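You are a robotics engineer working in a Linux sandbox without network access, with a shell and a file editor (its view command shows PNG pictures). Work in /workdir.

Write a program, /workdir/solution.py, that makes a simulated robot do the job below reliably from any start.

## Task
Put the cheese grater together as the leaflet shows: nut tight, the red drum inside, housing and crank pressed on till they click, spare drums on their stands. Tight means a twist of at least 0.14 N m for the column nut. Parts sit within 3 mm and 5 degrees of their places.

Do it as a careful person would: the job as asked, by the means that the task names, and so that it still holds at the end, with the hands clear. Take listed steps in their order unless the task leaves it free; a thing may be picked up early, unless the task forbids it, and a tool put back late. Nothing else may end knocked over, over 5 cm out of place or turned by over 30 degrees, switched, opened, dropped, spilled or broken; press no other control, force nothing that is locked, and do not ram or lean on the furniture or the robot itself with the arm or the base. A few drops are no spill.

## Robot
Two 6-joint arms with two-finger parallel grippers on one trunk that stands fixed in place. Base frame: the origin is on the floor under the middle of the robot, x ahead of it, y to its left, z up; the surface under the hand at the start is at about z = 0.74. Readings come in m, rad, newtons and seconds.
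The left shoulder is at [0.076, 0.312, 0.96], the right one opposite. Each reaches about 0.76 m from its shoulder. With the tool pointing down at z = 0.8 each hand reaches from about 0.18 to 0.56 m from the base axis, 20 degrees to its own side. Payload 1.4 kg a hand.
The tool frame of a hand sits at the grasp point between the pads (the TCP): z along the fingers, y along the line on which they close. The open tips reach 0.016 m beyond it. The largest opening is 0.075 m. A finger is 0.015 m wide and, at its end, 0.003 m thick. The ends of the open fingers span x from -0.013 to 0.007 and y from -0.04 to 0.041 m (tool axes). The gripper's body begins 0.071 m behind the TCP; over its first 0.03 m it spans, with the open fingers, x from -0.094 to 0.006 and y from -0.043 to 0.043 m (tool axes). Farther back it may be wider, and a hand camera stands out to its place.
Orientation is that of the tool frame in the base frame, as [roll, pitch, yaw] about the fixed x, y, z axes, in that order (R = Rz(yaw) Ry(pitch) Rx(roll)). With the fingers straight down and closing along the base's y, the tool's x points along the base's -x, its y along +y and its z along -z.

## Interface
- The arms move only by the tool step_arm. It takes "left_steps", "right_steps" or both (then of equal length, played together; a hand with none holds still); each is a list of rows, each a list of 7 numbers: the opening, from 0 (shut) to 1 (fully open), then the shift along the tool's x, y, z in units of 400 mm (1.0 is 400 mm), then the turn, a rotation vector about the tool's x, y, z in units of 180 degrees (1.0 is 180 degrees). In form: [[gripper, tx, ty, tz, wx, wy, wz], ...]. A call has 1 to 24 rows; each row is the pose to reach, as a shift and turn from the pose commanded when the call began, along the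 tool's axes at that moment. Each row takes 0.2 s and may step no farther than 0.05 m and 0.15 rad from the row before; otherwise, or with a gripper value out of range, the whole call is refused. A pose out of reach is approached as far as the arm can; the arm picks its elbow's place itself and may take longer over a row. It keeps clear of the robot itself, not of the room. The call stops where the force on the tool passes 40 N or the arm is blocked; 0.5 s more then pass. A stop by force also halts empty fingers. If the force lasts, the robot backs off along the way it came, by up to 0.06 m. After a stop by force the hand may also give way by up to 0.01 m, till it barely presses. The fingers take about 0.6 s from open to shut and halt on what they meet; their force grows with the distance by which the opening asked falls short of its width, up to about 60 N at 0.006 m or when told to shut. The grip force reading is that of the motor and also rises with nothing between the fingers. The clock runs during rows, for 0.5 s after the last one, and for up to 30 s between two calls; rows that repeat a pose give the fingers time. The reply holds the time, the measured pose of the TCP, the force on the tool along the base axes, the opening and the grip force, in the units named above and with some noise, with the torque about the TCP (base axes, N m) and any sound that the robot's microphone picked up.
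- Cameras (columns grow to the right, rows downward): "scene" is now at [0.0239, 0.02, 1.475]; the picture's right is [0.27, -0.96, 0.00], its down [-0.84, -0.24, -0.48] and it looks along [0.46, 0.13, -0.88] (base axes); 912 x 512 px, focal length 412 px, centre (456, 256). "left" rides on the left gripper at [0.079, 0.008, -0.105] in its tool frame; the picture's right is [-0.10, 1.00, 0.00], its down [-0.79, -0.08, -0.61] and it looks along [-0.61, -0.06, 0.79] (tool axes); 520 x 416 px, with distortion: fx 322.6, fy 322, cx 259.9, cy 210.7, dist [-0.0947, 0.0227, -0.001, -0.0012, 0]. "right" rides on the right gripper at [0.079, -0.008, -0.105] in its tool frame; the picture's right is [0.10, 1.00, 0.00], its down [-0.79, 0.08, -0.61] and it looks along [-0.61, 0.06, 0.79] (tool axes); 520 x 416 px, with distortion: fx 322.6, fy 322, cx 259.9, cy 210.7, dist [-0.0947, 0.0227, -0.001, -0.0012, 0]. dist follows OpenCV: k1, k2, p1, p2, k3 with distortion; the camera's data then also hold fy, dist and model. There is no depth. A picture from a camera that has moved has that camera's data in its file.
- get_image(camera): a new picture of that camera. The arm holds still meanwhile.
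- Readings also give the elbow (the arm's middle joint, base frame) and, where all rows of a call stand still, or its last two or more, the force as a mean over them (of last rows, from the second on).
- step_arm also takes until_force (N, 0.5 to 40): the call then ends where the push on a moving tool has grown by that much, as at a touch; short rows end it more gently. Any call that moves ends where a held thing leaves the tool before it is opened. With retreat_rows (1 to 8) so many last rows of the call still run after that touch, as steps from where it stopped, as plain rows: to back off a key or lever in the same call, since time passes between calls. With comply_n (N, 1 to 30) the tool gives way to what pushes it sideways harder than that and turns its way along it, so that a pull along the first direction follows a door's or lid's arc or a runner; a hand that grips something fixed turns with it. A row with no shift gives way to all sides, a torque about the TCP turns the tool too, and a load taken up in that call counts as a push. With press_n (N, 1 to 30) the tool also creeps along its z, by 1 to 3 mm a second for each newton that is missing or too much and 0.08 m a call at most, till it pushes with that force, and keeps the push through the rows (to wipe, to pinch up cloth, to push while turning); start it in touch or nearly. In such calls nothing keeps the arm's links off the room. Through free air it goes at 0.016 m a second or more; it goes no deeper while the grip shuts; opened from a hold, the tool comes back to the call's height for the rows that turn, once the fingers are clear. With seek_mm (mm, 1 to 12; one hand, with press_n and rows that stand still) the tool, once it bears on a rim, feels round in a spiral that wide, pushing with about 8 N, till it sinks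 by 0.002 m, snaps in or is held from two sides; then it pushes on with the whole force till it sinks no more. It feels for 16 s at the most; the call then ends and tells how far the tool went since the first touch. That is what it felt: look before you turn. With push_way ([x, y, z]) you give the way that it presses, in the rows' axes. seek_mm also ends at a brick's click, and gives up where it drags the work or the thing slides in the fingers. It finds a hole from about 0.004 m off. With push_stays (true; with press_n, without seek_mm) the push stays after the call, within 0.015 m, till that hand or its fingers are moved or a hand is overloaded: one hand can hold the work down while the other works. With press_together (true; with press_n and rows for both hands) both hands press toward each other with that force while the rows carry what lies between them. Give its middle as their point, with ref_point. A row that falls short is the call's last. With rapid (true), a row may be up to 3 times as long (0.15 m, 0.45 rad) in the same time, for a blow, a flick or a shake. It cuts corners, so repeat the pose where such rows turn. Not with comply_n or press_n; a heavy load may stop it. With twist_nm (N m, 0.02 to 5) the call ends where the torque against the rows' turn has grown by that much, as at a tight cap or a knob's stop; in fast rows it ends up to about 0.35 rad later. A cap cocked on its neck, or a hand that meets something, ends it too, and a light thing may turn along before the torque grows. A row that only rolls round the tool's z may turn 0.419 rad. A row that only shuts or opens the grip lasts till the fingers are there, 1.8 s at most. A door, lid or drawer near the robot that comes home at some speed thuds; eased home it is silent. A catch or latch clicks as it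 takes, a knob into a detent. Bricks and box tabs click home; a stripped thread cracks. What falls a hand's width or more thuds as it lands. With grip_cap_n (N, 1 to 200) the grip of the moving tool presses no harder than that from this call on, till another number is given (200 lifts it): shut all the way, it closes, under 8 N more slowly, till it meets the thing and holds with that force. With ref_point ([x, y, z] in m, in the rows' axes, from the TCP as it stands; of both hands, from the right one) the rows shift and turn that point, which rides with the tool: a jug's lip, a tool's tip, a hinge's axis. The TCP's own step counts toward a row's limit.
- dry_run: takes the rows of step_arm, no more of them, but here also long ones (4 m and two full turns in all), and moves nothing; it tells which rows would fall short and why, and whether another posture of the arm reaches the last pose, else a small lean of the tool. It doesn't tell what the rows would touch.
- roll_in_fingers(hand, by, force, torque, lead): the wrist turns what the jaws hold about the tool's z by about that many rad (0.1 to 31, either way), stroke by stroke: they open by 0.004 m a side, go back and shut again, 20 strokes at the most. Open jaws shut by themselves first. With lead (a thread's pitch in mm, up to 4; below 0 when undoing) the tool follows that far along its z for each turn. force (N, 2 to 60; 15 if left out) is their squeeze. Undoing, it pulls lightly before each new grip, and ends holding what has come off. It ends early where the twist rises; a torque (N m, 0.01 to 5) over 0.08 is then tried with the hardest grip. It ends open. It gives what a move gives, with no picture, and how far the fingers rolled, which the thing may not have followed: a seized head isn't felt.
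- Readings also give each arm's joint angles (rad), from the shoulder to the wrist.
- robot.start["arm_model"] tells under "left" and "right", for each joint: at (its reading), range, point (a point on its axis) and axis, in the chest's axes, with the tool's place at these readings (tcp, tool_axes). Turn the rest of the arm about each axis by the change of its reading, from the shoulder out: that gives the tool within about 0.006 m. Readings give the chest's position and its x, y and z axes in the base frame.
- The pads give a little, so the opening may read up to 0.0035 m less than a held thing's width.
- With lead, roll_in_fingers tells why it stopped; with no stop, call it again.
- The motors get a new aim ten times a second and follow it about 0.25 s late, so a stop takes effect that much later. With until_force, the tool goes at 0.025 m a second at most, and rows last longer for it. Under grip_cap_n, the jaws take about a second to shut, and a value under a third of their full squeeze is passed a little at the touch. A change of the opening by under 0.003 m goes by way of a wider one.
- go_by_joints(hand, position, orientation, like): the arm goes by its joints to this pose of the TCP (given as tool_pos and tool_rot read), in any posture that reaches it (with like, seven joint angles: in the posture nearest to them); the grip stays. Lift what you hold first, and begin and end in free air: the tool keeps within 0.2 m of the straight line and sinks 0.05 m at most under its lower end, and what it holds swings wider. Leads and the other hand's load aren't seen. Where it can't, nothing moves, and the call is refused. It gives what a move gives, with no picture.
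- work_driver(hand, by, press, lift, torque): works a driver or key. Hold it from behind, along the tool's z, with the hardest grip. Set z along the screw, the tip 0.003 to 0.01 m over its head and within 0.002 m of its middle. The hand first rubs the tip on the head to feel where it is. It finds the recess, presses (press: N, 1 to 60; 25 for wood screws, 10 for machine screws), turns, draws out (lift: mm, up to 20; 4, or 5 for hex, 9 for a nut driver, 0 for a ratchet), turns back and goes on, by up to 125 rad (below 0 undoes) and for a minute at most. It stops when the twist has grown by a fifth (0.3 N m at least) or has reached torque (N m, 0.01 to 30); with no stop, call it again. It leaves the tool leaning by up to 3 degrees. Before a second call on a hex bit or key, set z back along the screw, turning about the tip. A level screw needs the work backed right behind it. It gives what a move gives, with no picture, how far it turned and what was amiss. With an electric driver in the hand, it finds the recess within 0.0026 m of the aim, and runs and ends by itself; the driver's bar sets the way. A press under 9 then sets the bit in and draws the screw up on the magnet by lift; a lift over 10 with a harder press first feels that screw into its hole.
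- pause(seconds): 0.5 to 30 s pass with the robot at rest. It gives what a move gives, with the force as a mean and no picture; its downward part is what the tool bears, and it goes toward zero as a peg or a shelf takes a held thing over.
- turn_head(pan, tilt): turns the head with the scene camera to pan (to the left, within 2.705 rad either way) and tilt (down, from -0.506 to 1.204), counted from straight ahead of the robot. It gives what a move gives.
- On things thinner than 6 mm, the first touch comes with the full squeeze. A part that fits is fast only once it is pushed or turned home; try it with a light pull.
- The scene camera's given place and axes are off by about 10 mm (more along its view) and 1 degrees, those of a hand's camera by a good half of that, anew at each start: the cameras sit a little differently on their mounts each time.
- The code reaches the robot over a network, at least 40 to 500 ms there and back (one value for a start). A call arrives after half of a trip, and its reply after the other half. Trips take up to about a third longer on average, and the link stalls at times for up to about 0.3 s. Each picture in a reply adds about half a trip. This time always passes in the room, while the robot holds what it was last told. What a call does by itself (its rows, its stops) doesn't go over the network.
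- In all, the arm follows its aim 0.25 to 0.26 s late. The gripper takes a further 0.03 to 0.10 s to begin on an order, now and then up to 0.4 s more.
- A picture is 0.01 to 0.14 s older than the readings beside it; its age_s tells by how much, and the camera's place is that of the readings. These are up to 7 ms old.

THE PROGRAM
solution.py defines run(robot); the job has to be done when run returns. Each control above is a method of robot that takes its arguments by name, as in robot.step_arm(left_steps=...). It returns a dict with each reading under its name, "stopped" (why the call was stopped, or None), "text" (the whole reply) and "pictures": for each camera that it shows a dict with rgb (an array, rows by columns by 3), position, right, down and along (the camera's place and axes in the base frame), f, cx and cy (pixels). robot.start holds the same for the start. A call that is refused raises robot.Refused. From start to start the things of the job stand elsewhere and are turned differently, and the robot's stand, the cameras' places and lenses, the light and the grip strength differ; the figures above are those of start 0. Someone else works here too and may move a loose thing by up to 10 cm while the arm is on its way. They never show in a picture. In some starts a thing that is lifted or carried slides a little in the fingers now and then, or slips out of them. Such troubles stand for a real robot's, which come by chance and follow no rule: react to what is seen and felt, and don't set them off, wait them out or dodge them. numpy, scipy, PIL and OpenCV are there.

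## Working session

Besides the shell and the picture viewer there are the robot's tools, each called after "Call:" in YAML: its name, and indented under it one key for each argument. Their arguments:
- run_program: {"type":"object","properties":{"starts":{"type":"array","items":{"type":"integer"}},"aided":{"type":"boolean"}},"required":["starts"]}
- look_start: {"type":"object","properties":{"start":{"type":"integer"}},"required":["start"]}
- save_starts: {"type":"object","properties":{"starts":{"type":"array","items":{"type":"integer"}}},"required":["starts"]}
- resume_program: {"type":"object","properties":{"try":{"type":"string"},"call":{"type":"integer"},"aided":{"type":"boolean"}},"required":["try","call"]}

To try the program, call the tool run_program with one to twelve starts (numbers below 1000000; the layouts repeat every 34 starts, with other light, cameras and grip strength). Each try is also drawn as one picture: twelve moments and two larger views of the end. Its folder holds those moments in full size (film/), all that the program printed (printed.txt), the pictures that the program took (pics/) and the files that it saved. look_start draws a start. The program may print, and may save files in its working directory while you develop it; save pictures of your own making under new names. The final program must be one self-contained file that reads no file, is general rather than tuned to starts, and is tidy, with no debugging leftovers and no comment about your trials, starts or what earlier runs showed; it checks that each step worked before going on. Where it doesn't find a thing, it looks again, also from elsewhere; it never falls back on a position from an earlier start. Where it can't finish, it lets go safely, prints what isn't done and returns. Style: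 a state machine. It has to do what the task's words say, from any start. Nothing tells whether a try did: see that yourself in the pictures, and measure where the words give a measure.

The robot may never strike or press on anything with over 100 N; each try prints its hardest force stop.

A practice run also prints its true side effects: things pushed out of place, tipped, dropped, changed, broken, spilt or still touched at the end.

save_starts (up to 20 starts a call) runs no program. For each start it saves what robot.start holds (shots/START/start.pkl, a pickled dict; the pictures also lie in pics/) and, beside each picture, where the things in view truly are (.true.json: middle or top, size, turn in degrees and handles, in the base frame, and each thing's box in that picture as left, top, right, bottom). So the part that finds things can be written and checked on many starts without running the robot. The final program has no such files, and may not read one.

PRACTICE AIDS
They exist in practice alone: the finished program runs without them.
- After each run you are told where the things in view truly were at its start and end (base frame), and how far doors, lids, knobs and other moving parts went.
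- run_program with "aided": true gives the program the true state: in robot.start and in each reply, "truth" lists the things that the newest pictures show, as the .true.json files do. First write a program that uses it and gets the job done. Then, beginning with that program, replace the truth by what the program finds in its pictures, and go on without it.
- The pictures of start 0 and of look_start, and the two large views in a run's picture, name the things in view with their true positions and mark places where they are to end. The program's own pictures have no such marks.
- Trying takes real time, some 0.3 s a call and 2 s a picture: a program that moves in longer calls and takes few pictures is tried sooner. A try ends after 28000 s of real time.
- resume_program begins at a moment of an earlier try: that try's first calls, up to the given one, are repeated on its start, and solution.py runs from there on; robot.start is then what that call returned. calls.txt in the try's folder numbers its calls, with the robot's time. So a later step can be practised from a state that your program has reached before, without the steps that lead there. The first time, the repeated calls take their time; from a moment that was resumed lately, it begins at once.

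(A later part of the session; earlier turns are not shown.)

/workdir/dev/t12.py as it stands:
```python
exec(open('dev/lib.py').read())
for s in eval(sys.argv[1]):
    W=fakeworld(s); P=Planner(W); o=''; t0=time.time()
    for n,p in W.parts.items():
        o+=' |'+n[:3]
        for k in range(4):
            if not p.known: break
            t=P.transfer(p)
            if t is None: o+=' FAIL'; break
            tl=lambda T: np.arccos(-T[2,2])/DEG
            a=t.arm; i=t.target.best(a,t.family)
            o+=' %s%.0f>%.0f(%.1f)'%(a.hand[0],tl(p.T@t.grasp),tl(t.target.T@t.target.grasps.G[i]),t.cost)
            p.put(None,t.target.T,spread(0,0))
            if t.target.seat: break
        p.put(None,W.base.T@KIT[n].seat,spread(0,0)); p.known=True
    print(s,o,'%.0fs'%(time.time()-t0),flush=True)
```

```bash
cd /workdir; cat src/j_move.py src/k_eyes.py src/m_job.py
```

```text
# ----------------------------------------------------------------------------
# Moving the arms
# ----------------------------------------------------------------------------

class Mishap(Exception):
    """A step did not work."""


class Slip(Mishap):
    """A call ended because what the fingers held did not follow them."""


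def line(A, B, step):
    """Poses from A, which is left out, to B."""
    d = gap(A, B)
    count = 1 + int(max(norm(d[:3]), 0.15 * norm(d[3:])) / step)
    return [nudged(A, d * k / count) for k in range(1, count + 1)]


class Driver:
    """Moves the arms by their joint angles, allowing for the joints' friction and softness.

    `latched` tells that a catch has been heard to take and has not let go since.
    """

    STIFFNESS = np.array([80, 80, 80, 10, 10, 10])
    FRICTION, FRICTION_PER_LOAD = np.array([0.25, 0.2, 0.25, 0.04, 0.04, 0.04]), 0.066
    LEARNING = np.array([0.15, 0.35, 0.35, 0.2, 0.15, 0.1])
    PART_WEIGHT = 0.5

    def __init__(self, robot, world, planner):
        self.robot, self.world, self.planner = robot, world, planner
        self.latched = False

    def call(self, control, **arguments):
        try:
            reply = getattr(self.robot, control)(**arguments)
        except self.robot.Refused as refusal:
            raise Mishap(f"{control} was refused: {refusal}") from None
        for arm in self.world.arms:
            arm.read(reply)
        for sound in re.findall(r"\b(snap|click|pop)", reply["text"]):
            self.latched = sound != "pop"
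        return reply

    def aim_for(self, arm, q, lead, push=0.0):
        """The command that brings the joints to q when they move in the directions of lead."""
        friction = self.FRICTION + self.FRICTION_PER_LOAD * np.abs(arm.tool.factors(q)[1])
        force = push + self.PART_WEIGHT * EZ * (arm.load is not None)
        torque = lead * friction + arm.chain.jacobian(q)[:3].T @ force
        return q + torque / self.STIFFNESS + ((1 - lead) * arm.drag[0] + (1 + lead) * arm.drag[1]) / 2

    def anchor(self, arm):
        """Gives an arm a known commanded pose, where it stands, for later rows to count from."""
        if arm.anchored:
            return
        aim = self.aim_for(arm, arm.q, 0)
        T = arm.chain.forward(aim)
        self.call("go_by_joints", hand=arm.hand, position=T[:3, 3].tolist(),
                  orientation=Rotation.from_matrix(T[:3, :3]).as_euler("xyz").tolist(),
                  like=np.insert(aim, 2, 0).tolist())
        arm.aim, arm.anchored = aim, True

    @staticmethod
    def rows_needed(arm, a, b):
        """The length of a move between two postures, in rows."""
        T = [arm.chain.forward(q) for q in np.linspace(a, b, 2 + int(norm(b - a) / 0.1))]
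        steps = np.array([gap(A, B) for A, B in zip(T, T[1:])]).reshape(-1, 2, 3)
        return len(steps) * (np.linalg.norm(steps, axis=2) / [0.047, 0.14]).max()

    def play(self, routes, **options):
        """Commands each arm through its postures, with as many rows between them as they need."""
        for arm in routes:
            self.anchor(arm)
        routes = {arm: np.clip(route, arm.chain.low + 0.003, arm.chain.high - 0.003) for arm, route in routes.items()}
        rows = {arm: [q for a, b in zip([arm.aim, *route], route)
                      for q in np.linspace(a, b, 2 + int(self.rows_needed(arm, a, b)))[1:]]
                for arm, route in routes.items()}
        count = max(map(len, rows.values()))
        for first in range(0, count, 24):
            chunks = {arm: (qs + qs[-1:] * count)[first:min(first + 24, count)] for arm, qs in rows.items()}
            steps = {}
            for arm, chunk in chunks.items():
                moves = inv(arm.chain.forward(arm.aim)) @ [arm.chain.forward(q) for q in chunk]
                steps[arm.hand + "_steps"] = [np.r_[arm.opening / OPEN, D[:3, 3] / 0.4, rotvec(D) / np.pi].tolist()
                                              for D in moves]
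            reply = self.call("step_arm", **steps, **options)
            short = "out of reach" in reply["text"]
            for arm, chunk in chunks.items():
                arm.aim, arm.anchored = chunk[-1], not (short or reply["stopped"])
            if reply["stopped"]:
                raise (Slip if "left the tool" in reply["stopped"] else Mishap)(reply["stopped"])
            if short and (first + 24 < count or any(norm(arm.aim - arm.q) > 0.2 for arm in chunks)):
                raise Mishap("a pose was out of reach")

    def travel(self, arm, goal, opening=None):
        """Takes an arm to a posture through free air."""
        self.anchor(arm)
        route = self.planner.path(arm, goal, max(arm.width, opening or 0))
        if route is None:
            raise Mishap(f"the {arm.hand} arm has no free way")
        last = goal - [q for q in (arm.q + 1e-6, *route) if norm(q - goal) > 0][-1]
        arm.lead = np.tanh(last / 0.005)
        aim, row = self.aim_for(arm, goal, arm.lead), last / max(self.rows_needed(arm, goal - last, goal), 1)
        arm.opening = arm.opening if opening is None else opening
        self.play({arm: [q for q in route if norm(q - goal) > 0] + [aim - 0.6 * row, aim - 0.15 * row, aim]})
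        self.learn_drag(arm, goal, 0.4)

    def rest(self, arm):
        if min(norm(arm.q - REST), norm(arm.q - PARKED)) > 0.2:
            self.travel(arm, REST)

    def park(self):
        """Swings both arms out of the head's sight."""
        if self.world.base.known:
            for arm in sorted(self.world.arms, key=lambda arm: self.planner.path(arm, REST, arm.width) is None):
                self.rest(arm)
        self.play({arm: [PARKED] for arm in self.world.arms})

    def learn_drag(self, arm, goal, trust=1.0):
        """Learns from a free move how much more or less than expected each joint trails."""
        ways = np.maximum([-arm.lead, arm.lead], 0)
        arm.drag = arm.drag + ways * trust * self.LEARNING * (np.clip(goal - arm.q, -0.015, 0.015) - 0.1 * arm.drag)

    def aims(self, arm, poses, push=0.0):
        """Commands that take the hand through true poses, in each of which it is to exert a force."""
        route, q = [], arm.q
        for T, force in zip(poses, np.broadcast_to(push, (len(poses), 3))):
            target = arm.tool.joints_for(T)
            arm.lead = np.clip(arm.lead + (target - q) / 0.002, -1, 1)
            route.append(self.aim_for(arm, target, arm.lead, force))
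            q = target
        return route

    def glide(self, arm, poses, push=0.0):
        self.play({arm: self.aims(arm, poses, push)})

    def relax(self, arm):
        """Takes the push off a hand that bears on something."""
        arm.lead = 0 * arm.lead
        self.play({arm: list(np.linspace(arm.aim, self.aim_for(arm, arm.q, 0), 4)[1:])})

    def settle(self, arm, T, tolerance=1.5 * MM, step=15 * MM):
        """Takes the hand straight to a true pose in free air, and corrects it until it is there."""
        for _ in range(3):
            miss = gap(arm.tool.T, T)
            if max(norm(miss[:3]), 0.06 * norm(miss[3:])) < tolerance:
                break
            self.glide(arm, line(arm.tool.T, T, step))
            self.learn_drag(arm, arm.tool.joints_for(T))

    def grip(self, arm, opening, squeeze=200, then=(), push=0.0):
        """Opens or shuts the fingers, and then takes the hand through some true poses."""
        self.anchor(arm)
        arm.opening = opening
        self.play({arm: [arm.aim] + self.aims(arm, then, push)}, grip_cap_n=squeeze)


# ----------------------------------------------------------------------------
# Looking
# ----------------------------------------------------------------------------

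class Eyes:
    """Takes pictures, moving the head or a hand to do so, and learns from them."""

    def __init__(self, robot, world, planner, driver):
        self.robot, self.world, self.planner, self.driver = robot, world, planner, driver
        self.head_moved = True

    def turn_head(self, pan, tilt):
        self.driver.call("turn_head", pan=pan, tilt=tilt)
        self.head_moved = True

    def look(self, camera):
        """A new view, with the camera placed by the fixed things in it."""
        world = self.world
        picture = self.robot.get_image(camera=camera.name)["pictures"][camera.name]
        if camera is world.head and self.head_moved:
            world.aim_head(picture)
            self.head_moved = False
        view = world.view(camera, picture)
        if world.base.known:
            world.track(view, world.base, [9 * SLIDE], world.base.T)
            world.track(view, world.board)
            world.balance(view)
            world.follow_crank(view)
            for part in world.parts.values():
                if part.seated:
                    world.track(view, part)
        return view

    def look_at(self, arm, point, far=0.2, prefer=None, subject=()):
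        """Takes an arm's camera to where it sees a point, and looks; None if there is no such place."""
        for q in self.planner.viewpoints(arm, point, far, prefer, subject)[:4]:
            if self.planner.path(arm, q, OPEN) is not None:
                self.driver.travel(arm, q, OPEN)
                return self.look(arm.camera)
        return None

    def look_again(self, arm, part):
        """Looks at a part from another side than the arm's camera is on."""
        last = unit(part.middle - arm.camera.T[:3, 3])
        return self.look_at(arm, part.middle, 0.2, lambda sight: 6 * np.abs(sight @ last - 0.5), [part, self.world.support(part)])

    def all_in_place(self):
        """Whether the head sees the base and the loose parts, as far as they are in sight, where they were."""
        world, view = self.world, self.look(self.world.head)
        return all([world.track(view, thing) is not False for thing in (world.base, *world.loose) if thing.known])

    def take_stock(self, view):
        """Checks the loose parts in a view, and searches it for those that are not where they were."""
        world = self.world
        for part in [part for part in world.loose if not part.known or world.track(view, part) is False]:
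            if not (part.known and world.find(view, part, part.middle, 0.12)) and view.camera is world.head:
                part.known = False
            if not part.known:
                world.find(view, part)

    def sweep(self, wanted, first=()):
        """Looks at some points, and then along the table, with the hands for as long as a wanted part is missing."""
        spots = [(x, -0.03, 0.03) for x in (0.15, 0.36, 0.0, -0.15, -0.36, -0.52, 0.52)]
        for point in [*first, *apply(self.world.board.T, spots)]:
            if all(part.known for part in wanted):
                return
            view = self.look_at(self.nearer_arm(point), point, 0.3, lambda sight: 4 * np.abs(sight[:, 2] + 0.85))
            if view is not None:
                self.take_stock(view)

    def read_shaft(self):
        """Looks at the red drum's shaft from two sides to see how its hexagon is turned."""
        world, votes = self.world, 0
        drum, (left, right) = world.parts["red drum"], world.arms
        self.driver.rest(left)
        for side in (-EZ, unit(EX - 0.5 * EZ)):
            wanted = unit(0.7 * side - drum.T[:3, 2])
            view = self.look_at(right, apply(drum.T, SHAFT.mesh.middle), 0.13,
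                                lambda sight: 8 * np.linalg.norm(sight - wanted, axis=1), [drum, world.support(drum)])
            votes += 0 if view is None else world.shaft_vote(view)
        world.shaft_turn = np.angle(votes) / 6

    def nearer_arm(self, point):
        """The arm that is nearer to a point; the other one makes way."""
        arm = min(self.world.arms, key=lambda arm: norm(arm.chain.points[0] - point))
        self.driver.rest(self.world.other(arm))
        return arm

    def calibrate(self, arm):
        """Looks at the base from several sides, which tells where the hand and its camera truly are."""
        base, inward = self.world.base, -np.sign(arm.chain.points[0, 1])
        for far, heading, dip in ((0.3, 40, 60), (0.22, 10, 40), (0.2, 85, 45), (0.18, 45, 75)):
            wanted = rot(EZ * inward * heading * DEG) @ rot(EY * dip * DEG) @ EX
            self.look_at(arm, base.middle, far, lambda sight: 6 * np.linalg.norm(sight - wanted, axis=1), [base])


# ----------------------------------------------------------------------------
# The job
# ----------------------------------------------------------------------------

class Job:
    """The state machine. Each state is a method that returns the next one, or None at the end."""

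    MOST_MISHAPS, MOST_REVIEWS = 7, 3

    def __init__(self, robot):
        self.world = World(robot.start)
        self.planner = Planner(self.world)
        self.driver = Driver(robot, self.world, self.planner)
        self.eyes = Eyes(robot, self.world, self.planner, self.driver)
        self.fitter = Fitter(self.world, self.planner, self.driver, self.eyes)
        self.part = self.transfer = self.joint = None
        self.mishaps = self.reviews = 0
        self.shunned = []

    def step(self, state):
        try:
            return state()
        except (Mishap, np.linalg.LinAlgError) as mishap:
            return self.retry(self.recover, mishap)

    def retry(self, state, trouble):
        print(f"Trouble: {trouble}.")
        self.mishaps += 1
        return state if self.mishaps <= self.MOST_MISHAPS else self.finish

    def survey(self):
        """Finds the base and the parts with the head's camera."""
        self.driver.park()
        for pan, tilt in ((0.0, 1.1), (0.25, 0.95), (-0.25, 0.95), (0.0, 1.2)):
            self.eyes.turn_head(pan, tilt)
            view = self.eyes.look(self.world.head)
            if self.world.find_base(view):
                self.eyes.take_stock(view)
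                return self.calibrate
        raise Mishap("the base is nowhere to be seen")

    def calibrate(self):
        world = self.world
        for arm in world.arms:
            self.driver.rest(world.other(arm))
            self.eyes.calibrate(arm)
        self.eyes.sweep(world.loose)
        world.clutter = np.array([world.parts[name].middle[:2] for name in ("red drum", "crank")])
        return self.choose

    def choose(self):
        """Takes up the leaflet's next step."""
        self.part = next((part for part in self.world.parts.values() if not part.seated), None)
        self.mishaps, self.shunned, self.driver.latched = 0, [], False
        if self.part is None:
            return self.review
        return self.inspect if self.part.known and self.eyes.all_in_place() else self.search

    def search(self):
        world, part = self.world, self.part
        self.driver.park()
        view = self.eyes.look(world.head)
        if world.track(view, world.base) is False:
            world.find(view, world.base, world.base.middle, 0.12)
        self.eyes.take_stock(view)
        self.eyes.sweep([part], [np.r_[part.middle[:2], TABLE + 0.03]] * (self.transfer is not None))
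        if not part.known:
            raise Mishap(f"the {part.name} is nowhere to be seen")
        return self.inspect

    def inspect(self):
        """Sees from close by how the part lies."""
        world, part = self.world, self.part
        if part.kind is CRANK:
            self.eyes.read_shaft()
        view = self.eyes.look_at(self.eyes.nearer_arm(part.middle), part.middle, 0.14 + 1.6 * part.kind.mesh.radius,
                                 lambda sight: 4 * np.abs(sight[:, 2] + 0.78), [part])
        if view is not None and not (world.find(view, part, part.middle) or world.find(view, part, part.middle, 0.12)):
            part.known = False
            raise Mishap(f"the {part.name} is not where it was")
        return self.plan

    def plan(self):
        self.transfer = self.planner.transfer(self.part, self.shunned)
        if self.transfer is None or len(self.shunned) > 2 * self.MOST_MISHAPS:
            raise Mishap(f"no hand can take the {self.part.name} to its place")
        return self.pick

    def pick(self):
        self.driver.rest(self.world.other(self.transfer.arm))
        if not self.fitter.approach(self.part, self.transfer):
            raise Mishap(f"the {self.part.name} is not where it was")
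        self.shunned.append((self.transfer.arm, self.transfer.family))
        self.fitter.grasp(self.part, self.transfer)
        return self.carry

    def carry(self):
        """Takes the part to its seat, or to a stopover from which it can be taken there."""
        world, part, arm, target = self.world, self.part, self.transfer.arm, self.transfer.target
        joint = CrankJoint if part.kind is CRANK else Joint
        if world.engaged(part):
            self.joint = joint(self.fitter, arm, world.nearest_home(part))
            return self.fit
        self.fitter.lift(arm)
        for _ in range(2 * target.seat):
            goal = self.planner.placing(arm, self.planner.seats(part))
            if goal is not None:
                self.joint = joint(self.fitter, arm, shifted(goal, KIT[part.name].short * world.way(part)))
                if self.joint.bring():
                    return self.fit
        self.joint = None
        self.fitter.set_down(arm, None if target.seat else target)
        return self.inspect

    def fit(self):
        self.joint.fit()
        self.joint = None
        return {"nut": self.tighten, "red drum": self.push_home}.get(self.part.name, self.verify)

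    def tighten(self):
        wrench = Wrench(self.fitter, self.part)
        wrench.tighten()
        self.fitter.back_off(wrench.arm)
        self.world.fix(self.part)
        return self.choose

    def push_home(self):
        prop = Prop(self.fitter, self.world.arms[0])
        prop.bring()
        prop.push(Prop.LIGHT + min(self.mishaps, 3))
        prop.leave()
        self.part.local = self.world.nearest_home(self.part)
        self.part.loosen(spread(np.array([0.5, 0.5, 2]), 0.5), self.part.T)
        return self.verify

    def verify(self):
        """Looks, from several sides if need be, whether the part is at its place."""
        world, part, arm, seen = self.world, self.part, self.transfer.arm, False
        for attempt in range(3):
            view = self.eyes.look_again(arm, part) if attempt else self.eyes.look(arm.camera)
            if view is not None and world.track(view, part, [spread(3, 3), spread(8, 8)], pose(part.middle)):
                seen, (shift, turn) = True, world.misfit(part)
                if part.kind is NUT and world.engaged(part):
                    return self.tighten
                if shift < 2.6 and turn < 4 and (self.driver.latched or not KIT[part.name].catch):
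                    world.fix(part)
                    return self.choose
        if not seen:
            part.known = False
            raise Mishap(f"the {part.name} is not seen at its place")
        nearly = part.name == "red drum" and world.engaged(part) and world.misfit(part)[0] < 20
        return self.retry(self.push_home if nearly else self.plan, f"the {part.name} is not home")

    def review(self):
        """Clears the hands away and checks that the parts which merely stand there still do."""
        world = self.world
        self.driver.park()
        view = self.eyes.look(world.head)
        self.reviews += 1
        for part in (world.parts[name] for name in ("green drum", "blue drum", "pusher", "cup")):
            if self.reviews < self.MOST_REVIEWS and world.track(view, part, [spread(2, 1)], pose(part.middle)) is False:
                self.part, part.seated = part, False
                part.ride_on(None)
                return self.verify
        return self.finish

    def free_hands(self):
        """A part that is held is left in its seat if it has entered that, and else put down."""
        joint, self.joint = self.joint, None
        for arm in sorted(self.world.arms, key=lambda arm: arm.load is None):
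            if arm.load is not None:
                self.driver.grip(arm, 0.0)
            if arm.holding and not (joint and joint.entered()):
                if joint and joint.near():
                    joint.withdraw()
                self.fitter.set_down(arm)
            elif arm.load is not None or arm.opening == 0 or self.planner.hemmed_in(arm):
                self.fitter.let_go(arm)

    def recover(self):
        world, part = self.world, self.part
        self.free_hands()
        if part is None:
            return self.calibrate if world.base.known else self.survey
        if part.known and world.misfit(part)[0] < KIT[part.name].stroke / MM + 8:
            return self.verify
        return self.search

    def finish(self):
        for step in (self.free_hands, self.driver.park):
            try:
                step()
            except Mishap as mishap:
                print(f"Trouble: {mishap}.")
        missing = [part.name for part in self.world.parts.values() if not part.seated]
        print("Not done: " + ", ".join(missing) + "." if missing else "The grater is assembled.")


def run(robot):
    job = Job(robot)
    state = job.survey
    while state is not None:
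        state = job.step(state)
```

```bash
cd /workdir; cat src/l_skill.py; cat dev/tail.py dev/e5.py dev/sum.py dev/ed.py
```

```text
# ----------------------------------------------------------------------------
# Handling the parts
# ----------------------------------------------------------------------------

class Fitter:
    """Picks parts up, carries them and fits them."""

    def __init__(self, world, planner, driver, eyes):
        self.world, self.planner, self.driver, self.eyes = world, planner, driver, eyes

    def approach(self, part, transfer):
        """Brings the open hand before its grasp. True if the part still lies there."""
        arm, T = transfer.arm, part.T @ transfer.grasp
        self.driver.travel(arm, arm.tool.joints_for(shifted(T, 0.05 * way_out(T))), opening_for(transfer.width))
        part.loosen(spread(1, 1), pose(part.middle))
        seen = self.world.track(self.eyes.look(arm.camera), part, [SHOVE], pose(part.middle))
        moved = gap(T, part.T @ transfer.grasp)
        return seen and norm(moved[:3]) < 8 * MM and norm(moved[3:]) < 8 * DEG

    def grasp(self, part, transfer):
        arm, T = transfer.arm, part.T @ transfer.grasp
        self.driver.settle(arm, T, 2 * MM)
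        self.driver.grip(arm, 0.0)
        if not max(transfer.width - 6.5 * MM, 0.4 * transfer.width) < arm.width < transfer.width + 3.5 * MM:
            raise Mishap(f"the fingers closed to {arm.width / MM:.0f} mm on the {part.name}")
        self.take_in_hand(arm, part, transfer.grasp)

    def lift(self, arm):
        self.driver.glide(arm, line(arm.tool.T, shifted(arm.tool.T, 0.04 * EZ), 12 * MM))
        self.see_load(arm)

    def take_in_hand(self, arm, part, grasp):
        """Lets a part ride on the hand, centred and squared by the pads."""
        arm.load, arm.load_width = part, arm.width
        part.ride_on(arm.tool)
        part.loosen(spread(np.array([1, 3, 1]), np.array([2, 1.5, 3])), arm.tool.T)
        J = carry(-part.local[:3, 3]) @ self.world.belief.rows(part.slot)
        H = np.linalg.inv(spread(np.array([20, 0.4, 20]), np.array([0.6, 20, 1.5])))
        self.world.belief.learn(J, H, H @ gap(part.local @ grasp, np.eye(4)))

    def see_load(self, arm, view=None):
        """Checks that a part is still in the hand, and sees how it sits there."""
        part = arm.load
        if not arm.holding:
            raise Mishap(f"the {part.name} slipped out of the fingers")
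        slips = [spread(slip * np.array([1, 0.1, 1]), slip * np.array([0.1, 1.2, 0.1])) for slip in (0.5, 3, 8)]
        part.loosen(slips[0], arm.tool.T)
        if self.world.track(view or self.eyes.look(arm.camera), part, slips[1:], arm.tool.T) is False:
            raise Mishap(f"the {part.name} is not seen in the hand")

    def let_go(self, arm):
        """Opens the fingers and draws the hand back."""
        if arm.load is not None:
            arm.load.ride_on(None)
            arm.load.loosen(spread(1.5, 1.5), pose(arm.load.middle))
            arm.load = None
        self.driver.grip(arm, float(opening_for(arm.width)))
        self.back_off(arm)

    def back_off(self, arm):
        poses = line(arm.tool.T, shifted(arm.tool.T, 0.045 * way_out(arm.tool.T)), 12 * MM)
        self.driver.glide(arm, poses[:max(1, np.cumprod(arm.solve(np.array(poses))[1] > 0).sum())])

    def set_down(self, arm, station=None):
        """Puts a part down on the board, at a station if it can be left there, or else wherever it can."""
        part, planner = arm.load, self.planner
        T = planner.placing(arm, [station]) if station else None
        for any_way_up in (False, True):
            T = planner.placing(arm, planner.stopovers(part, any_way_up)) if T is None else T
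        if T is None:
            raise Mishap(f"there is no place to put the {part.name} down")
        self.driver.travel(arm, arm.tool.joints_for(shifted(T, 0.03 * EZ) @ inv(part.local)))
        self.see_load(arm)
        self.driver.settle(arm, shifted(T, 4 * MM * EZ) @ inv(part.local), 2 * MM)
        self.driver.glide(arm, line(arm.tool.T, shifted(T, -2 * MM * EZ) @ inv(part.local), 3 * MM))
        self.let_go(arm)


class Prop:
    """A hand whose fingertips bear on the rim of the drum in the housing."""

    OPENING, LIGHT = 48 * MM, 1.5

    def __init__(self, fitter, arm):
        self.fitter, self.driver, self.world, self.arm = fitter, fitter.driver, fitter.world, arm
        self.drum = self.world.parts["red drum"]
        self.bearing = fitter.planner.bearing(arm, self.drum)
        if self.bearing is None:
            raise Mishap(f"the {arm.hand} hand has no room behind the drum")

    def hand_at(self, away):
        return self.drum.T @ shifted(self.bearing, -away * EZ)

    def bring(self):
        self.driver.travel(self.arm, self.arm.tool.joints_for(self.hand_at(20 * MM)), self.OPENING)
        self.world.track(self.fitter.eyes.look(self.arm.camera), self.drum)
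        self.driver.settle(self.arm, self.hand_at(6 * MM), 2 * MM, 5 * MM)

    def aims(self, forces):
        """Commands that push the drum towards its seat with each of some forces in turn."""
        way = self.drum.T[:3, 2]
        short = gap(self.drum.T, self.world.home(self.drum))[:3] @ way
        return self.driver.aims(self.arm, [self.hand_at(-short)] * len(forces), np.outer(forces, way))

    def push(self, force):
        self.driver.play({self.arm: list(np.linspace(self.arm.aim, self.aims([force])[0], 8)[1:])})

    def leave(self):
        self.driver.glide(self.arm, line(self.arm.tool.T, self.hand_at(25 * MM), 8 * MM))


class Joint:
    """A part in a hand on its way into its seat."""

    MOST_DABS = 18

    def __init__(self, fitter, arm, goal):
        self.fitter, self.driver, self.world, self.arm, self.part = fitter, fitter.driver, fitter.world, arm, arm.load
        self.step, self.support = KIT[self.part.name], self.world.support(self.part)
        self.way, self.goal = self.world.way(self.part), inv(self.support.T) @ goal

    def hand_at(self, height, aside=0.0):
        """The pose of the hand that has the part so far short of its seat."""
        return shifted(self.support.T @ self.goal, aside - height * self.way) @ inv(self.part.local)

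    def height(self):
        """How far the part is short of its seat."""
        return gap(self.part.T, self.support.T @ self.goal)[:3] @ self.way

    def aside(self, misses):
        """A place on a spiral across the way in."""
        return 0.55 * MM * np.sqrt(max(misses - 2, 0)) * frame_z(self.way) @ rot(EZ * 2.4 * misses) @ EX

    def near(self):
        return norm(gap(self.part.T, self.support.T @ self.goal)[:3]) < self.step.stroke + self.step.hover

    def entered(self):
        """Whether the part is so far in that it stays there by itself."""
        return self.driver.latched or self.world.engaged(self.part) and self.height() < 0.4 * self.step.stroke + self.step.short

    def withdraw(self):
        self.driver.relax(self.arm)
        way = (self.height() - self.step.stroke - self.step.hover) * self.way
        self.driver.glide(self.arm, line(self.arm.tool.T, shifted(self.arm.tool.T, way), 5 * MM))

    def bring(self):
        """Carries the part to the start of its way in. False if it has turned in the fingers meanwhile."""
        T = self.hand_at(self.step.stroke + self.step.hover)
        self.driver.travel(self.arm, self.arm.tool.joints_for(T))
        self.fitter.see_load(self.arm)
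        return norm(gap(T, self.hand_at(0))[3:]) < 4 * DEG

    def watch(self):
        """Has the other hand's camera look at the joint from another side than this hand's does."""
        point = (self.support.T @ self.goal)[:3, 3] - self.step.stroke * self.way
        own = unit(np.cross(point - self.arm.camera.T[:3, 3], self.way))
        view = self.fitter.eyes.look_at(self.world.other(self.arm), point, 0.2,
                                        lambda sight: -4 * np.abs(sight @ own), [self.support, self.part])
        if view is not None:
            self.world.track(view, self.part)

    def advance(self, height, aside=0.0):
        start = self.height()
        heights = np.r_[np.linspace(start, height, 2 + int(abs(height - start) / (3 * MM))), height]
        self.driver.glide(self.arm, [self.hand_at(h, aside) for h in heights])
        self.world.base.loosen(0.1 * SLIDE, self.world.base.T)

    def insert(self):
        """Feeds the part in by short dabs; where it is held up, it is dabbed around that place."""
        step = self.step
        level, end, misses = min(step.stroke, self.height() + 3 * MM), step.short + step.catch + 2.2 * MM, 0
        while level > end:
            if misses > self.MOST_DABS:
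                raise Mishap(f"the {self.part.name} does not go in")
            aside = self.aside(misses)
            if level == step.stroke:
                self.driver.settle(self.arm, self.hand_at(level + 4 * MM, aside), step=5 * MM)
            elif misses:
                self.advance(level + 4 * MM, aside)
            if misses % 2 == 0 and (misses or level == step.stroke):
                self.fitter.see_load(self.arm)
            if misses % 6 == 2:
                self.watch()
            self.advance(max(level - 12 * MM, step.short - 4 * MM), aside)
            height = self.height()
            level, misses = (height, 0) if height < max(level - 5 * MM, end) else (level, misses + 1)

    def aims(self, forces, rolls=0.0):
        """Commands that push the part along its way with each of some forces, and roll it about that way."""
        T, axle = self.hand_at(self.height()), (self.support.T @ self.goal)[:3, 3]
        poses = [turned(T, roll * self.way, axle) for roll in np.broadcast_to(rolls, len(forces))]
        return {self.arm: self.driver.aims(self.arm, poses, np.outer(forces, self.way))}

    def push(self, forces, rolls=0.0):
        self.driver.play(self.aims(np.array(forces, float), rolls))

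    def press(self):
        """Presses the part on, harder and harder, till it clicks; if it stays silent, a light pull tries it."""
        for force in range(6, 25, 4):
            self.push([force - 3, force - 1, force])
            if self.driver.latched:
                break
        self.push([force / 2, 0])
        if not self.driver.latched:
            self.push([-1.5, -3, -3])
            self.driver.latched = self.height() < 4 * MM
        self.driver.relax(self.arm)
        if not self.driver.latched:
            raise Mishap(f"the {self.part.name} does not click")

    def fit(self):
        self.insert()
        if self.step.catch:
            self.press()
        self.fitter.let_go(self.arm)


class CrankJoint(Joint):
    """The crank on its way onto the shaft, while the other hand keeps the drum from giving way."""

    MOST_DABS, ON = 12, 6.5 * MM

    def __init__(self, fitter, arm, goal):
        super().__init__(fitter, arm, goal)
        self.prop = None

    def aims(self, forces, rolls=0.0):
        return {**super().aims(forces, rolls), self.prop.arm: self.prop.aims(forces.clip(0) + Prop.LIGHT)}

    def leeway(self, most):
        """How far, up to some angle, the hand has room to roll the crank about the shaft."""
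        arm, rolls = self.arm, np.linspace(0, most, 9)
        axle = (self.support.T @ self.goal)[:3, 3]
        T = np.array([turned(self.hand_at(5 * MM), roll * self.way, axle) for roll in rolls[1:]])
        q, room = arm.solve(T)
        clear = Obstacles.around(self.world, arm).clearance(*arm.beads(T, q, arm.width))
        return rolls[np.cumprod((room > 0.02) & (clear > -2 * MM)).sum()]

    def worm_on(self, most):
        """Rocks the crank on the end of the shaft till the hexagons mate. True if they do."""
        roll = 0.0
        self.push([1, 2, 3, 3])
        for way in (1, -1):
            if self.height() > self.ON:
                last, roll = roll, self.leeway(way * most)
                rolls = np.linspace(last, roll, 2 + int(abs(roll - last) / (3 * DEG)))
                self.push(np.full(len(rolls), 3), rolls)
        if self.height() <= self.ON:
            self.goal = self.goal @ pose(R=rot(-EZ * roll))
        return self.height() <= self.ON

    def insert(self):
        for misses in range(self.MOST_DABS):
            if self.height() > self.ON:
                self.driver.settle(self.arm, self.hand_at(self.step.stroke + 5 * MM, self.aside(misses)), step=5 * MM)
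                self.fitter.see_load(self.arm)
                self.advance(self.step.stroke - 3 * MM, self.aside(misses))
            if self.worm_on((12 + 18 * (misses % 2)) * DEG):
                return
            self.push([1.5, 0])
        raise Mishap("the crank does not go on")

    def fit(self):
        self.prop = Prop(self.fitter, self.world.other(self.arm))
        self.prop.bring()
        self.prop.push(Prop.LIGHT)
        super().fit()
        self.prop.leave()


class Wrench:
    """A hand that turns the nut in strokes. Its squeeze is such that it slips once the nut is tight."""

    SQUEEZE, TIGHT, MOST_TURNS = 34, 0.22, 10

    def __init__(self, fitter, nut):
        self.fitter, self.driver, self.world, self.nut = fitter, fitter.driver, fitter.world, nut
        self.arm, self.poses = fitter.planner.stroke(nut)
        if self.arm is None:
            raise Mishap("no hand has room to turn the nut")

    def path(self):
        count = len(self.poses)
        return self.world.base.T @ self.poses[np.r_[0:count - 1:2, count - 1]]

    def height(self):
        """Looks how far the nut is above its seat."""
        world, base, nut = self.world, self.world.base, self.nut
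        base.loosen(0.3 * SLIDE, base.T)
        nut.put(base, shifted(world.seat(nut), 3 * MM * EZ), spread(np.array([0.3, 0.3, 4]), 0.3))
        if not world.track(self.fitter.eyes.look(self.arm.camera), nut):
            nut.ride_on(None)
            raise Mishap("the nut is not seen on its stud")
        return nut.local[2, 3] - world.seat(nut)[2, 3]

    def twist(self):
        """The torque on the nut, from how far the joints trail their command."""
        arm, driver = self.arm, self.driver
        torques = driver.STIFFNESS * (arm.aim - driver.aim_for(arm, arm.q, arm.lead))
        J = carry(self.nut.middle - arm.tool.T[:3, 3]) @ arm.chain.jacobian(arm.q)
        usual, noise = np.diag([2, 2, 3, 0.12, 0.12, 1]) ** 2, np.diag([0.15, 0.4, 0.4, 0.03, 0.03, 0.02]) ** 2
        return -(usual @ J @ np.linalg.solve(J.T @ usual @ J + noise, torques))[5]

    def stroke(self, rows=None):
        """Grips, turns, opens and turns back. Gives the torque at the end of the turn."""
        arm, driver, path = self.arm, self.driver, self.path()[:rows]
        try:
            driver.grip(arm, 0.0, self.SQUEEZE, path[1:], -1.0 * EZ)
            twist = self.twist()
        except Slip:
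            twist = self.TIGHT
        driver.grip(arm, NUT_OPENING, then=path[-2::-1])
        driver.learn_drag(arm, arm.tool.joints_for(path[0]), 0.5)
        return twist

    def tighten(self):
        arm, driver, above = self.arm, self.driver, shifted(self.path(), 0.035 * way_out(self.path()))
        entry = arm.solve(above)[1].argmax()
        driver.rest(self.world.other(arm))
        driver.travel(arm, arm.tool.joints_for(above[entry]), NUT_OPENING)
        height = self.height()
        driver.settle(arm, self.path()[entry], 2 * MM)
        driver.glide(arm, self.path()[entry::-1])
        per_turn = 2 * np.pi / norm(gap(self.poses[0], self.poses[-1])[3:])
        for count in range(1, int(self.MOST_TURNS * per_turn)):
            firm = self.stroke() >= self.TIGHT
            if firm or count % int(per_turn) == 0:
                height = self.height()
            if firm and height < 1.5 * MM and np.median([self.stroke(5) for _ in range(3)]) >= self.TIGHT:
                return
        raise Mishap(f"the nut does not get tight and stands {height / MM:.0f} mm above its seat")

# ---- dev harness ----
import pickle, io, time, traceback, os, sys
np.set_printoptions(precision=1,suppress=True,linewidth=200)
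_G=globals()
_TN={'base':'grater base','column':'grater column','nut':'column nut','green drum':'fine drum','blue drum':'medium drum','red drum':'coarse drum','housing':'grater housing','crank':'grater crank','chute':'feed chute','pusher':'food pusher','cup':'catch cup'}
_OUT=[None]
def say(*a):
    if _OUT[0] is None: _OUT[0]=open('o.txt','w')
    _OUT[0].write(' '.join(map(str,a))+'\n'); _OUT[0].flush()
def _named():
    d={k:v for k,v in _G.items() if isinstance(v,Kind) or (isinstance(v,type) and v.__module__==Kind.__module__)}
    for k,v in list(d.items()):
        if isinstance(v,Kind) and v in GRASPS: d['grasps '+k]=GRASPS[v]
    return d
class _P(pickle.Pickler):
    def __init__(s,f): super().__init__(f); s.ids={id(v):k for k,v in _named().items()}
    def persistent_id(s,o): return 'robot' if isinstance(o,Rec) else s.ids.get(id(o))
def dump(o,path):
    with open(path,'wb') as f: _P(f).dump(o)
def load(path,robot=None):
    u=pickle.Unpickler(open(path,'rb')); d=_named(); d['robot']=robot
    class U(pickle.Unpickler):
        def persistent_load(s,k): return d[k]
    return U(open(path,'rb')).load()
class Rec:
    def __init__(s,r,n=0): s.r=r; s.start=r.start; s.Refused=r.Refused; s.n=n; s.f=open('log.pkl','wb'); s.truth={}; s.last=r.start; s.job=None; pickle.dump(('start',n,{},r.start),s.f)
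    def after(s):
        if s.job and os.path.exists('w%03d.pkl'%s.n): dump(s.job.world,'a%03d.pkl'%s.n)
    def __getattr__(s,name):
        def f(**kw):
            s.after(); r=getattr(s.r,name)(**kw); s.n+=1
            pickle.dump((name,s.n,kw,r),s.f); s.f.flush()
            if name=='get_image':
                s.truth={t['name']:t for t in (r.get('truth') or [])} if not isinstance(r.get('truth'),dict) else {t['name']:t for t in r['truth']['things']}
                if s.job: dump(s.job.world,'w%03d.pkl'%s.n)
                say('  #%d pic %s'%(s.n,kw['camera']))
            else:
                s.last=r
                notes=[l for l in r['text'].split('\n') if l and not l.startswith(('left_','right_','chest','head','clock','right joints','left joints','stop'))]
                if notes or r['stopped']: say('  #%d NOTE'%s.n,r['stopped'],notes)
            return r
        return f
def _hook(rec):
    tr,fit,find,settle=World.track,World.fit,World.find,Driver.settle
    def fit2(w,v,t,sl):
        r=fit(w,v,t,sl)
        if not sl.any() or r[0].quality>_G['_FIT'].quality+.05: _G['_FIT']=r[0]
        return r
    def terr(t):
        e=rec.truth.get(_TN.get(t.name)); return '' if e is None else 'err %s tilt %.1f/%d'%((t.middle-e['centre'])*1e3,np.arccos(np.clip(t.T[2,2],-1,1))/DEG,e['tilt'])
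    def tr2(w,v,t,*a,**k):
        r=tr(w,v,t,*a,**k); f=_G['_FIT']
        if r is not None and (r is False or VERBOSE or t is rec.job.part): say('     %s %s q%.2f n%d s%.0f d%s %s'%(t.name,r,f.quality,f.contour.count,f.surprise(),np.r_[f.step[:3]*1e3,f.step[3:6]/DEG],terr(t)))
        return r
    def find2(w,v,t,*a,**k):
        r=find(w,v,t,*a,**k); say('     find',t.name,r,'%.2f'%getattr(t,'score',0),terr(t) if r else ''); return r
    def settle2(d,arm,T,*a,**k):
        n=rec.n; r=settle(d,arm,T,*a,**k); g=gap(arm.tool.T,T)
        if VERBOSE: say('  settle',rec.n-n,g[:3]*1e3,g[3:]/DEG,'drag',arm.drag.ravel()*1e3)
        return r
    adv,twist,height,glide=Joint.advance,Wrench.twist,Wrench.height,Joint.push
    def adv2(j,*a,**k): adv(j,*a,**k); st(j,'to %.0f'%(a[0]*1e3))
    def twist2(w):
        r=twist(w); say('   twist %.2f'%r,REC.last[w.arm.hand+'_wrist_torque'],w.arm.width,gap(w.path()[-1],w.arm.tool.T)[:3]*1e3); return r
    def height2(w):
        r=height(w); say('   height %.1f'%(r*1e3)); tru('nut','base'); return r
    def glide2(j,f,r=0.):
        glide(j,f,r); st(j,'push %.0f roll %.0f'%(f[-1],np.ravel(r)[-1]/DEG))
    Joint.advance,Wrench.twist,Wrench.height,Joint.push=adv2,twist2,height2,glide2
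    sv=World.shaft_vote
    def sv2(w,v):
        z=sv(w,v); say('   shaft vote %.3f %.1f'%(abs(z),np.angle(z)/6/DEG)); return z
    World.shaft_vote=sv2
    _G['print']=lambda *a: say('PRINT',*a)
    World.track,World.fit,World.find,Driver.settle=tr2,fit2,find2,settle2
def drive(robot,stop=None):
    rec=Rec(robot,RESUME[1] if RESUME else 0); _hook(rec); _G['REC']=rec
    if RESUME:
        job,name=load('/workdir/runs/%s/s%03d.pkl'%RESUME,rec); state=getattr(job,name)
    else: job=Job(rec); state=job.survey
    rec.job=job; t0=time.time()
    try:
        while state:
            dump((job,state.__name__),'s%03d.pkl'%rec.n)
            say('== #%d t=%.0f real=%.0f cpu=%.0f %s %s'%(rec.n,rec.last.get('clock',0),time.time()-t0,time.process_time(),state.__name__,job.part.name if job.part else ''))
            if stop and stop(job,state): break
            name=state.__name__; state=job.step(state) if hasattr(job,'step') else state()
            if name=='plan' and job.transfer: t=job.transfer; say('   plan',t.arm.hand,'tilt %.0f'%(np.arccos(-(job.part.T@t.grasp)[2,2])/DEG),'at',t.grasp[:3,3]*1e3,'w',t.width,'seat',t.target.seat,'cost %.1f'%t.cost)
            if name=='verify': p=job.part; say('   misfit %.1f mm %.1f deg'%job.world.misfit(p),'in base',(inv(job.world.base.T)@p.T)[:3,3]*1e3); tru(p.name,'base')
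    except Exception: say(traceback.format_exc())
    rec.after(); return job
def st(j,tag):
    a=j.arm; o=[j.height()]; d=gap(j.support.T@j.goal,j.part.T); say('   >',tag,'#%d'%REC.n,'h %.1f'%(o[0]*1e3),d[:3]*1e3,d[3:]/DEG,'F',REC.last[a.hand+'_ft_force'],'w',a.width,*([] if not getattr(j,'prop',None) else ['P',gap(j.prop.hand_at(0),j.prop.arm.tool.T)[:3]*1e3,REC.last[j.prop.arm.hand+'_ft_force']]))
def tru(*ns):
    for n in ns:
        e=REC.truth.get(_TN[n])
        if e: say('   truth',n,e['centre'],e['yaw'],e['tilt'])
def run(robot): drive(robot,lambda j,s:j.mishaps>=4)
"""sum.py [n runs | prefix]: one line per part"""
import sys,glob,re,os
a=sys.argv[1] if len(sys.argv)>1 else sorted(os.listdir('/workdir/runs'))[-1][:3]
os.system('date')
for r in sorted(glob.glob(f'/workdir/runs/{a}*')):
    print('####',os.path.basename(r)); o=''; dabs=0; part='-'
    if not os.path.exists(r+'/o.txt'): print(open(r+'/printed.txt').read()[-600:]); continue
    for l in open(r+'/o.txt'):
        m=re.match(r'== #(\d+) t=(\d+).*cpu=\d+ (\w+) ?(.*)',l)
        if m:
            n,t,s,p=m.groups()
            if s=='choose': o+=(' d%d'%dabs if dabs else '')+' |'; dabs=0
            elif p!=part: part=p; o+=' %s#%s'%(p[:3].upper(),n)
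            if s=='search': o+=' search'
        elif 'plan ' in l: w=l.split(); o+=' %s%s%s'%(w[1][0],w[3],'' if 'seat True' in l else '*')
        elif '> to' in l: dabs+=1
        elif 'misfit' in l: w=l.split(); o+=' (%s,%s)'%(w[1],w[3])
        elif 'PRINT' in l: o+=' [#%s %s]'%(n,l[6:].replace('Trouble: ','').replace('; the commanded pose is now the measured one','').strip()[:90])
        elif 'heard' in l: o+=' <%s>'%re.search(r"heard: ([^']*)",l).group(1)
        elif 'NOTE stopped' in l: o+=' <stop%s>'%l.split()[0]
        elif 'Error' in l: o+=' !!'+l.strip()
    print(o,'t=',t)
def sub(f,*pairs):
    f=f if '/' in f else __import__('glob').glob(f'/workdir/src/{f}_*.py')[0]
    s=open(f).read()
    for a,b in zip(pairs[::2],pairs[1::2]):
        if isinstance(a,tuple):
            i=s.index(a[0]); j=s.index(a[1],i+1) if a[1] else len(s); s=s[:i]+b+s[j:]
        else:
            assert a in s,(f,a)
            s=s.replace(a,b)
    open(f,'w').write(s)
```

```bash
cd /workdir; cat dev/t12.py; cat dev/lib.py | head -80; cat dev/mk.py; cat dev/cut.sh
```

```text
exec(open('dev/lib.py').read())
for s in eval(sys.argv[1]):
    W=fakeworld(s); P=Planner(W); o=''; t0=time.time()
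        o+=' |'+n[:3]
        for k in range(4):
            if not p.known: break
            t=P.transfer(p)
            if t is None: o+=' FAIL'; break
            tl=lambda T: np.arccos(-T[2,2])/DEG
            a=t.arm; i=t.target.best(a,t.family)
            o+=' %s%.0f>%.0f(%.1f)'%(a.hand[0],tl(p.T@t.grasp),tl(t.target.T@t.target.grasps.G[i]),t.cost)
            p.put(None,t.target.T,spread(0,0))
            if t.target.seat: break
        p.put(None,W.base.T@KIT[n].seat,spread(0,0)); p.known=True
    print(s,o,'%.0fs'%(time.time()-t0),flush=True)
import glob,os,pickle,sys,time,json
for f in sorted(glob.glob('/workdir/src/*.py')): exec(compile(open(f).read(),f,'exec'))
np.set_printoptions(precision=2,suppress=True,linewidth=200)
def Z(x,y,z,a): return pose([x,y,z],rot(EZ*a*DEG))
TN={'base':'grater base','board':'grater board','column':'grater column','nut':'column nut','green drum':'fine drum','blue drum':'medium drum','red drum':'coarse drum','housing':'grater housing','crank':'grater crank','chute':'feed chute','pusher':'food pusher','cup':'catch cup'}
KN=dict(zip(TN,[BASE,BOARD,COLUMN,NUT,DRUM,DRUM,DRUM,HOUSING,CRANK,CHUTE,PUSHER,CUP]))
def truths(s):
    T={}
    for c in ['scene','left','right']:
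        for t in json.load(open(f'/workdir/shots/{s}/pics/000_{c}.true.json'))['things']: T[t['name']]=t
    c=T['coarse drum']['centre']
    T.setdefault('grater base',dict(centre=[c[0]+.145,c[1]-.22,.768],yaw=-90,tilt=0,size=[.26,.16,.032]))
    T.setdefault('grater board',dict(centre=[c[0]+.09,c[1]-.22,.759],yaw=-90,tilt=0,size=[.86,.33,.038]))
    return T
def truepose(n,t):
    if n=='red drum': return pose(t['centre'],rot(EX*np.pi/2))@pose([0,0,-.0495])
    if n=='crank': return pose(t['centre'],rot(EX*np.pi/2))@pose([-.0275,0,-.028])
    if t['tilt']>1: return None
    return Z(*t['centre'],t['yaw'])@pose([0,0,-t['size'][2]/2])
def grid(ims,cols,out='/workdir/v/a.png'):
    ims=list(ims)
    while len(ims)%cols: ims.append(ims[0]*0)
    cv2.imwrite(out,np.vstack([np.hstack(ims[i:i+cols]) for i in range(0,len(ims),cols)]))
def draw(W,v,sc=2,things=None,gamma=.75):
    im=cv2.resize(v.rgb[...,::-1],None,fx=sc,fy=sc,interpolation=cv2.INTER_CUBIC); im=(255*(im/255.)**gamma).astype(np.uint8)
    for t in things or W.things:
        A=inv(v.T)@t.T; c=Contour(v,t.kind,A,W.screens(v.camera,t))
        if c.count:
            for u in c.pixels(A)[0]: cv2.circle(im,tuple(np.round(((u+.5)*sc-.5)*16).astype(int)),12,(255,255,0),-1,cv2.LINE_AA,4)
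    return im
def err(th,t):
    e=(th.middle-t['centre'])*1e3; tilt=np.arccos(np.clip(th.T[2,2],-1,1))/DEG-t['tilt']; f=th.kind.fold
    yaw=wrap((np.arctan2(th.T[1,0],th.T[0,0])-t['yaw']*DEG)*f)/f/DEG if f and t['tilt']<30 else 0
    return np.r_[e,tilt,yaw]
def fakeworld(s):
    d=pickle.load(open(f'/workdir/shots/{s}/start.pkl','rb')); T=truths(s); W=World(d)
    for a in W.arms: a.q=REST.copy(); a.tool.follow(a.q)
    for t in [W.base,W.board,*W.parts.values()]:
        e=T.get(TN[t.name])
        if e is None: continue
        P=truepose(t.name,e)
        if P is None:
            R=min(t.kind.rests,key=lambda R:abs(np.arccos(R[2,2])/DEG-e['tilt'])); P=t.kind.laid(rot(EZ*e['yaw']*DEG)@R,np.array(e['centre']),e['foot_top_z'][0] if e['tilt']>30 else .752)
        t.put(None,P,spread(0,0)); t.known=True
    W.leaflet.put(None,W.base.T@pose([0,.14,-.012]),spread(0,0)); W.leaflet.known=True
    return W
"""mk.py [experiment file] [run dir, call]"""
import glob,sys,os
s=''.join(open(f).read() for f in sorted(glob.glob('/workdir/src/*.py')))
a=sys.argv[1:]
if a:
    s+='\nVERBOSE=%s\nRESUME=%r\n'%(os.environ.get('V','0'),(a[1],int(a[2])) if len(a)>1 else None)+open('/workdir/dev/tail.py').read()
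    s+=open(a[0]).read() if a[0]!='-' else 'def run(robot): drive(robot)\n'
compile(s,'s','exec'); open('/workdir/solution.py','w').write(s)
# cut.sh run from to
awk -v a=$2 -v b=$3 '{ if (match($0,/#[0-9]+/)) n=substr($0,RSTART+1,RLENGTH-1)+0; if (n>=a && n<=b) print }' /workdir/runs/$1*/o.txt | grep -v 'truth base' | sed 's/ real=[0-9]* cpu=[0-9]*//; s/  */ /g' | cut -c1-${4:-125}
```

```bash
cd /workdir; cat dev/fake.py; nproc
```

```text
"""fake.py starts [chaos] : runs solution.py (dev build) on a kinematic stand-in with perfect sight"""
import sys,os,pickle,time,json,glob
src=open('/workdir/solution.py').read(); exec(compile(src,'/workdir/solution.py','exec'))
exec(open('/workdir/dev/lib.py').read().split('\n',3)[3])
CHAOS=float(sys.argv[2]) if len(sys.argv)>2 else 0
class Fake:
    class Refused(Exception): pass
    def __init__(s,n):
        s.start=pickle.load(open(f'/workdir/shots/{n}/start.pkl','rb')); s.W=fakeworld(n); s.t=0; s.rng=np.random.default_rng(n)
        s.ch={a.hand:a.chain for a in s.W.arms}; s.q={h:np.array(s.start[h+'_joint angles'])[Chain.USED] for h in HANDS}
        s.T={h:s.ch[h].forward(s.q[h]) for h in HANDS}; s.w={h:.075 for h in HANDS}; s.text=''; s.low=1
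    def reply(s,stopped=None):
        s.t+=.9; r=dict(clock=s.t,stopped=stopped,text=s.text); s.text=''
        for h in HANDS:
            T=s.ch[h].forward(s.q[h]); r.update({h+'_joint angles':np.insert(s.q[h],2,0),h+'_tool_pos':T[:3,3],h+'_tool_rot':Rotation.from_matrix(T[:3,:3]).as_euler('xyz'),h+'_grip_width':s.w[h],h+'_ft_force':[0]*3,h+'_wrist_torque':[0]*3})
        return r
    def to(s,h,T):
        a=REC.job.world.arms[HANDS.index(h)]; q,room=s.ch[h].inverse(T); s.T[h]=T
        if not np.allclose(s.ch[h].forward(q[0]),T,atol=2e-3) or (q[0]<s.ch[h].low).any() or (q[0]>s.ch[h].high).any(): s.text='hand out of reach %s'%q[0]
        if s.pressing: return
        b=(Driver.FRICTION+Driver.FRICTION_PER_LOAD*np.abs(a.tool.factors(q[0])[1]))/Driver.STIFFNESS; s.q[h]=np.clip(s.q[h],q[0]-b,q[0]+b)
    pressing=False
    def go_by_joints(s,hand,position,orientation,like): s.to(hand,pose(position,Rotation.from_euler('xyz',orientation).as_matrix())); return s.reply()
    def turn_head(s,**k): return s.reply()
    def pause(s,**k): return s.reply()
    def get_image(s,camera): s.t+=1; return dict(pictures={})
    def step_arm(s,**k):
        f=sys._getframe(); s.pressing=False; stopped=None
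        while f: s.pressing|=f.f_code.co_name in ('press','push','worm_on'); f=f.f_back
        if s.pressing: s.text='click'
        if s.pressing and REC.job.joint: p=REC.job.part; p.local=inv(p.parent.T)@REC.job.world.nearest_home(p)
        for h in HANDS:
            T0=P=s.T[h]; j=REC.job; a=j.world.arms[HANDS.index(h)]
            for x in k.get(h+'_steps',[]):
                T=T0@pose(np.array(x[1:4])*.4,rot(np.array(x[4:])*np.pi)); g=gap(P,T); P=T
                if norm(g[:3])>.05 or norm(g[3:])>.15 or not 0<=x[0]<=1: raise s.Refused('row %s %s'%(g,x[0]))
                s.to(h,T); s.t+=.2
                if x[0]: s.w[h]=x[0]*.075
                elif a.load is None and s.w[h]: s.w[h]=j.transfer.width-.001 if j.transfer.arm is a and norm(j.part.middle-a.tool.T[:3,3])<.09 else .027 if j.part.kind is NUT else 0
            if a.load is not None and s.w[h] and s.rng.random()<CHAOS/2: s.w[h]=0; stopped='the held thing left the tool'; DROPPED.add(a.load.name)
        s.pressing=False
        return s.reply(stopped)
class V:
    def __init__(s,c): s.camera=c; s.T=c.T
DROPPED=set()
def look(e,c): e.robot.get_image(camera=c.name); return V(c)
def find(w,v,t,near=None,reach=0,**k):
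    o={**F.W.parts,'base':F.W.base,'board':F.W.board,'leaflet':F.W.leaflet}[t.name]
    if not o.known: o.put(None,o.kind.laid(np.eye(3),F.W.base.T[:3,3]+[-.1,.48,0],TABLE),spread(0,0)); o.known=True
    if t.name in KIT and F.rng.random()<CHAOS: return False
    if not t.known or t.name in DROPPED: t.put(None,o.T,spread(0,0)); DROPPED.discard(t.name)
    t.known=True; return True
def track(w,v,t,*a,**k):
    if t.kind is NUT and t.parent is w.base: t.local=w.seat(t)
    if t.name in KIT and t.parent is None and w.misfit(t)[0]<12: t.local=shifted(t.T,(w.support(t).T@w.seat(t))[:3,3]-t.T[:3,3])
    return F.rng.random()>CHAOS and t.name not in DROPPED
World.shaft_vote=lambda w,v: np.exp(6j*F.rng.random()); Eyes.look=look; World.find=find; World.track=track; World.find_base=lambda w,v: all([find(w,v,t) for t in (w.base,w.board,w.leaflet)]); Wrench.twist=lambda w:.3
dump=lambda *a:None
def _hook(rec): _G['print']=lambda *a: say('PRINT',*a)
import builtins
for n in eval(sys.argv[1]):
    os.makedirs(f'/tmp/f/{n}',exist_ok=True); os.chdir(f'/tmp/f/{n}'); _OUT[0]=None; F=Fake(n); t=time.time(); run(F); o=open('o.txt').read().split('\n')
    builtins.print(n,'t=%.0f calls %d cpu %.0f'%(F.t,REC.n,time.time()-t),[p.name for p in REC.job.world.parts.values() if not p.seated],[l[:110] for l in o if 'PRINT' in l or 'Error' in l or 'reach' in l][-6:],flush=True)
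2
```

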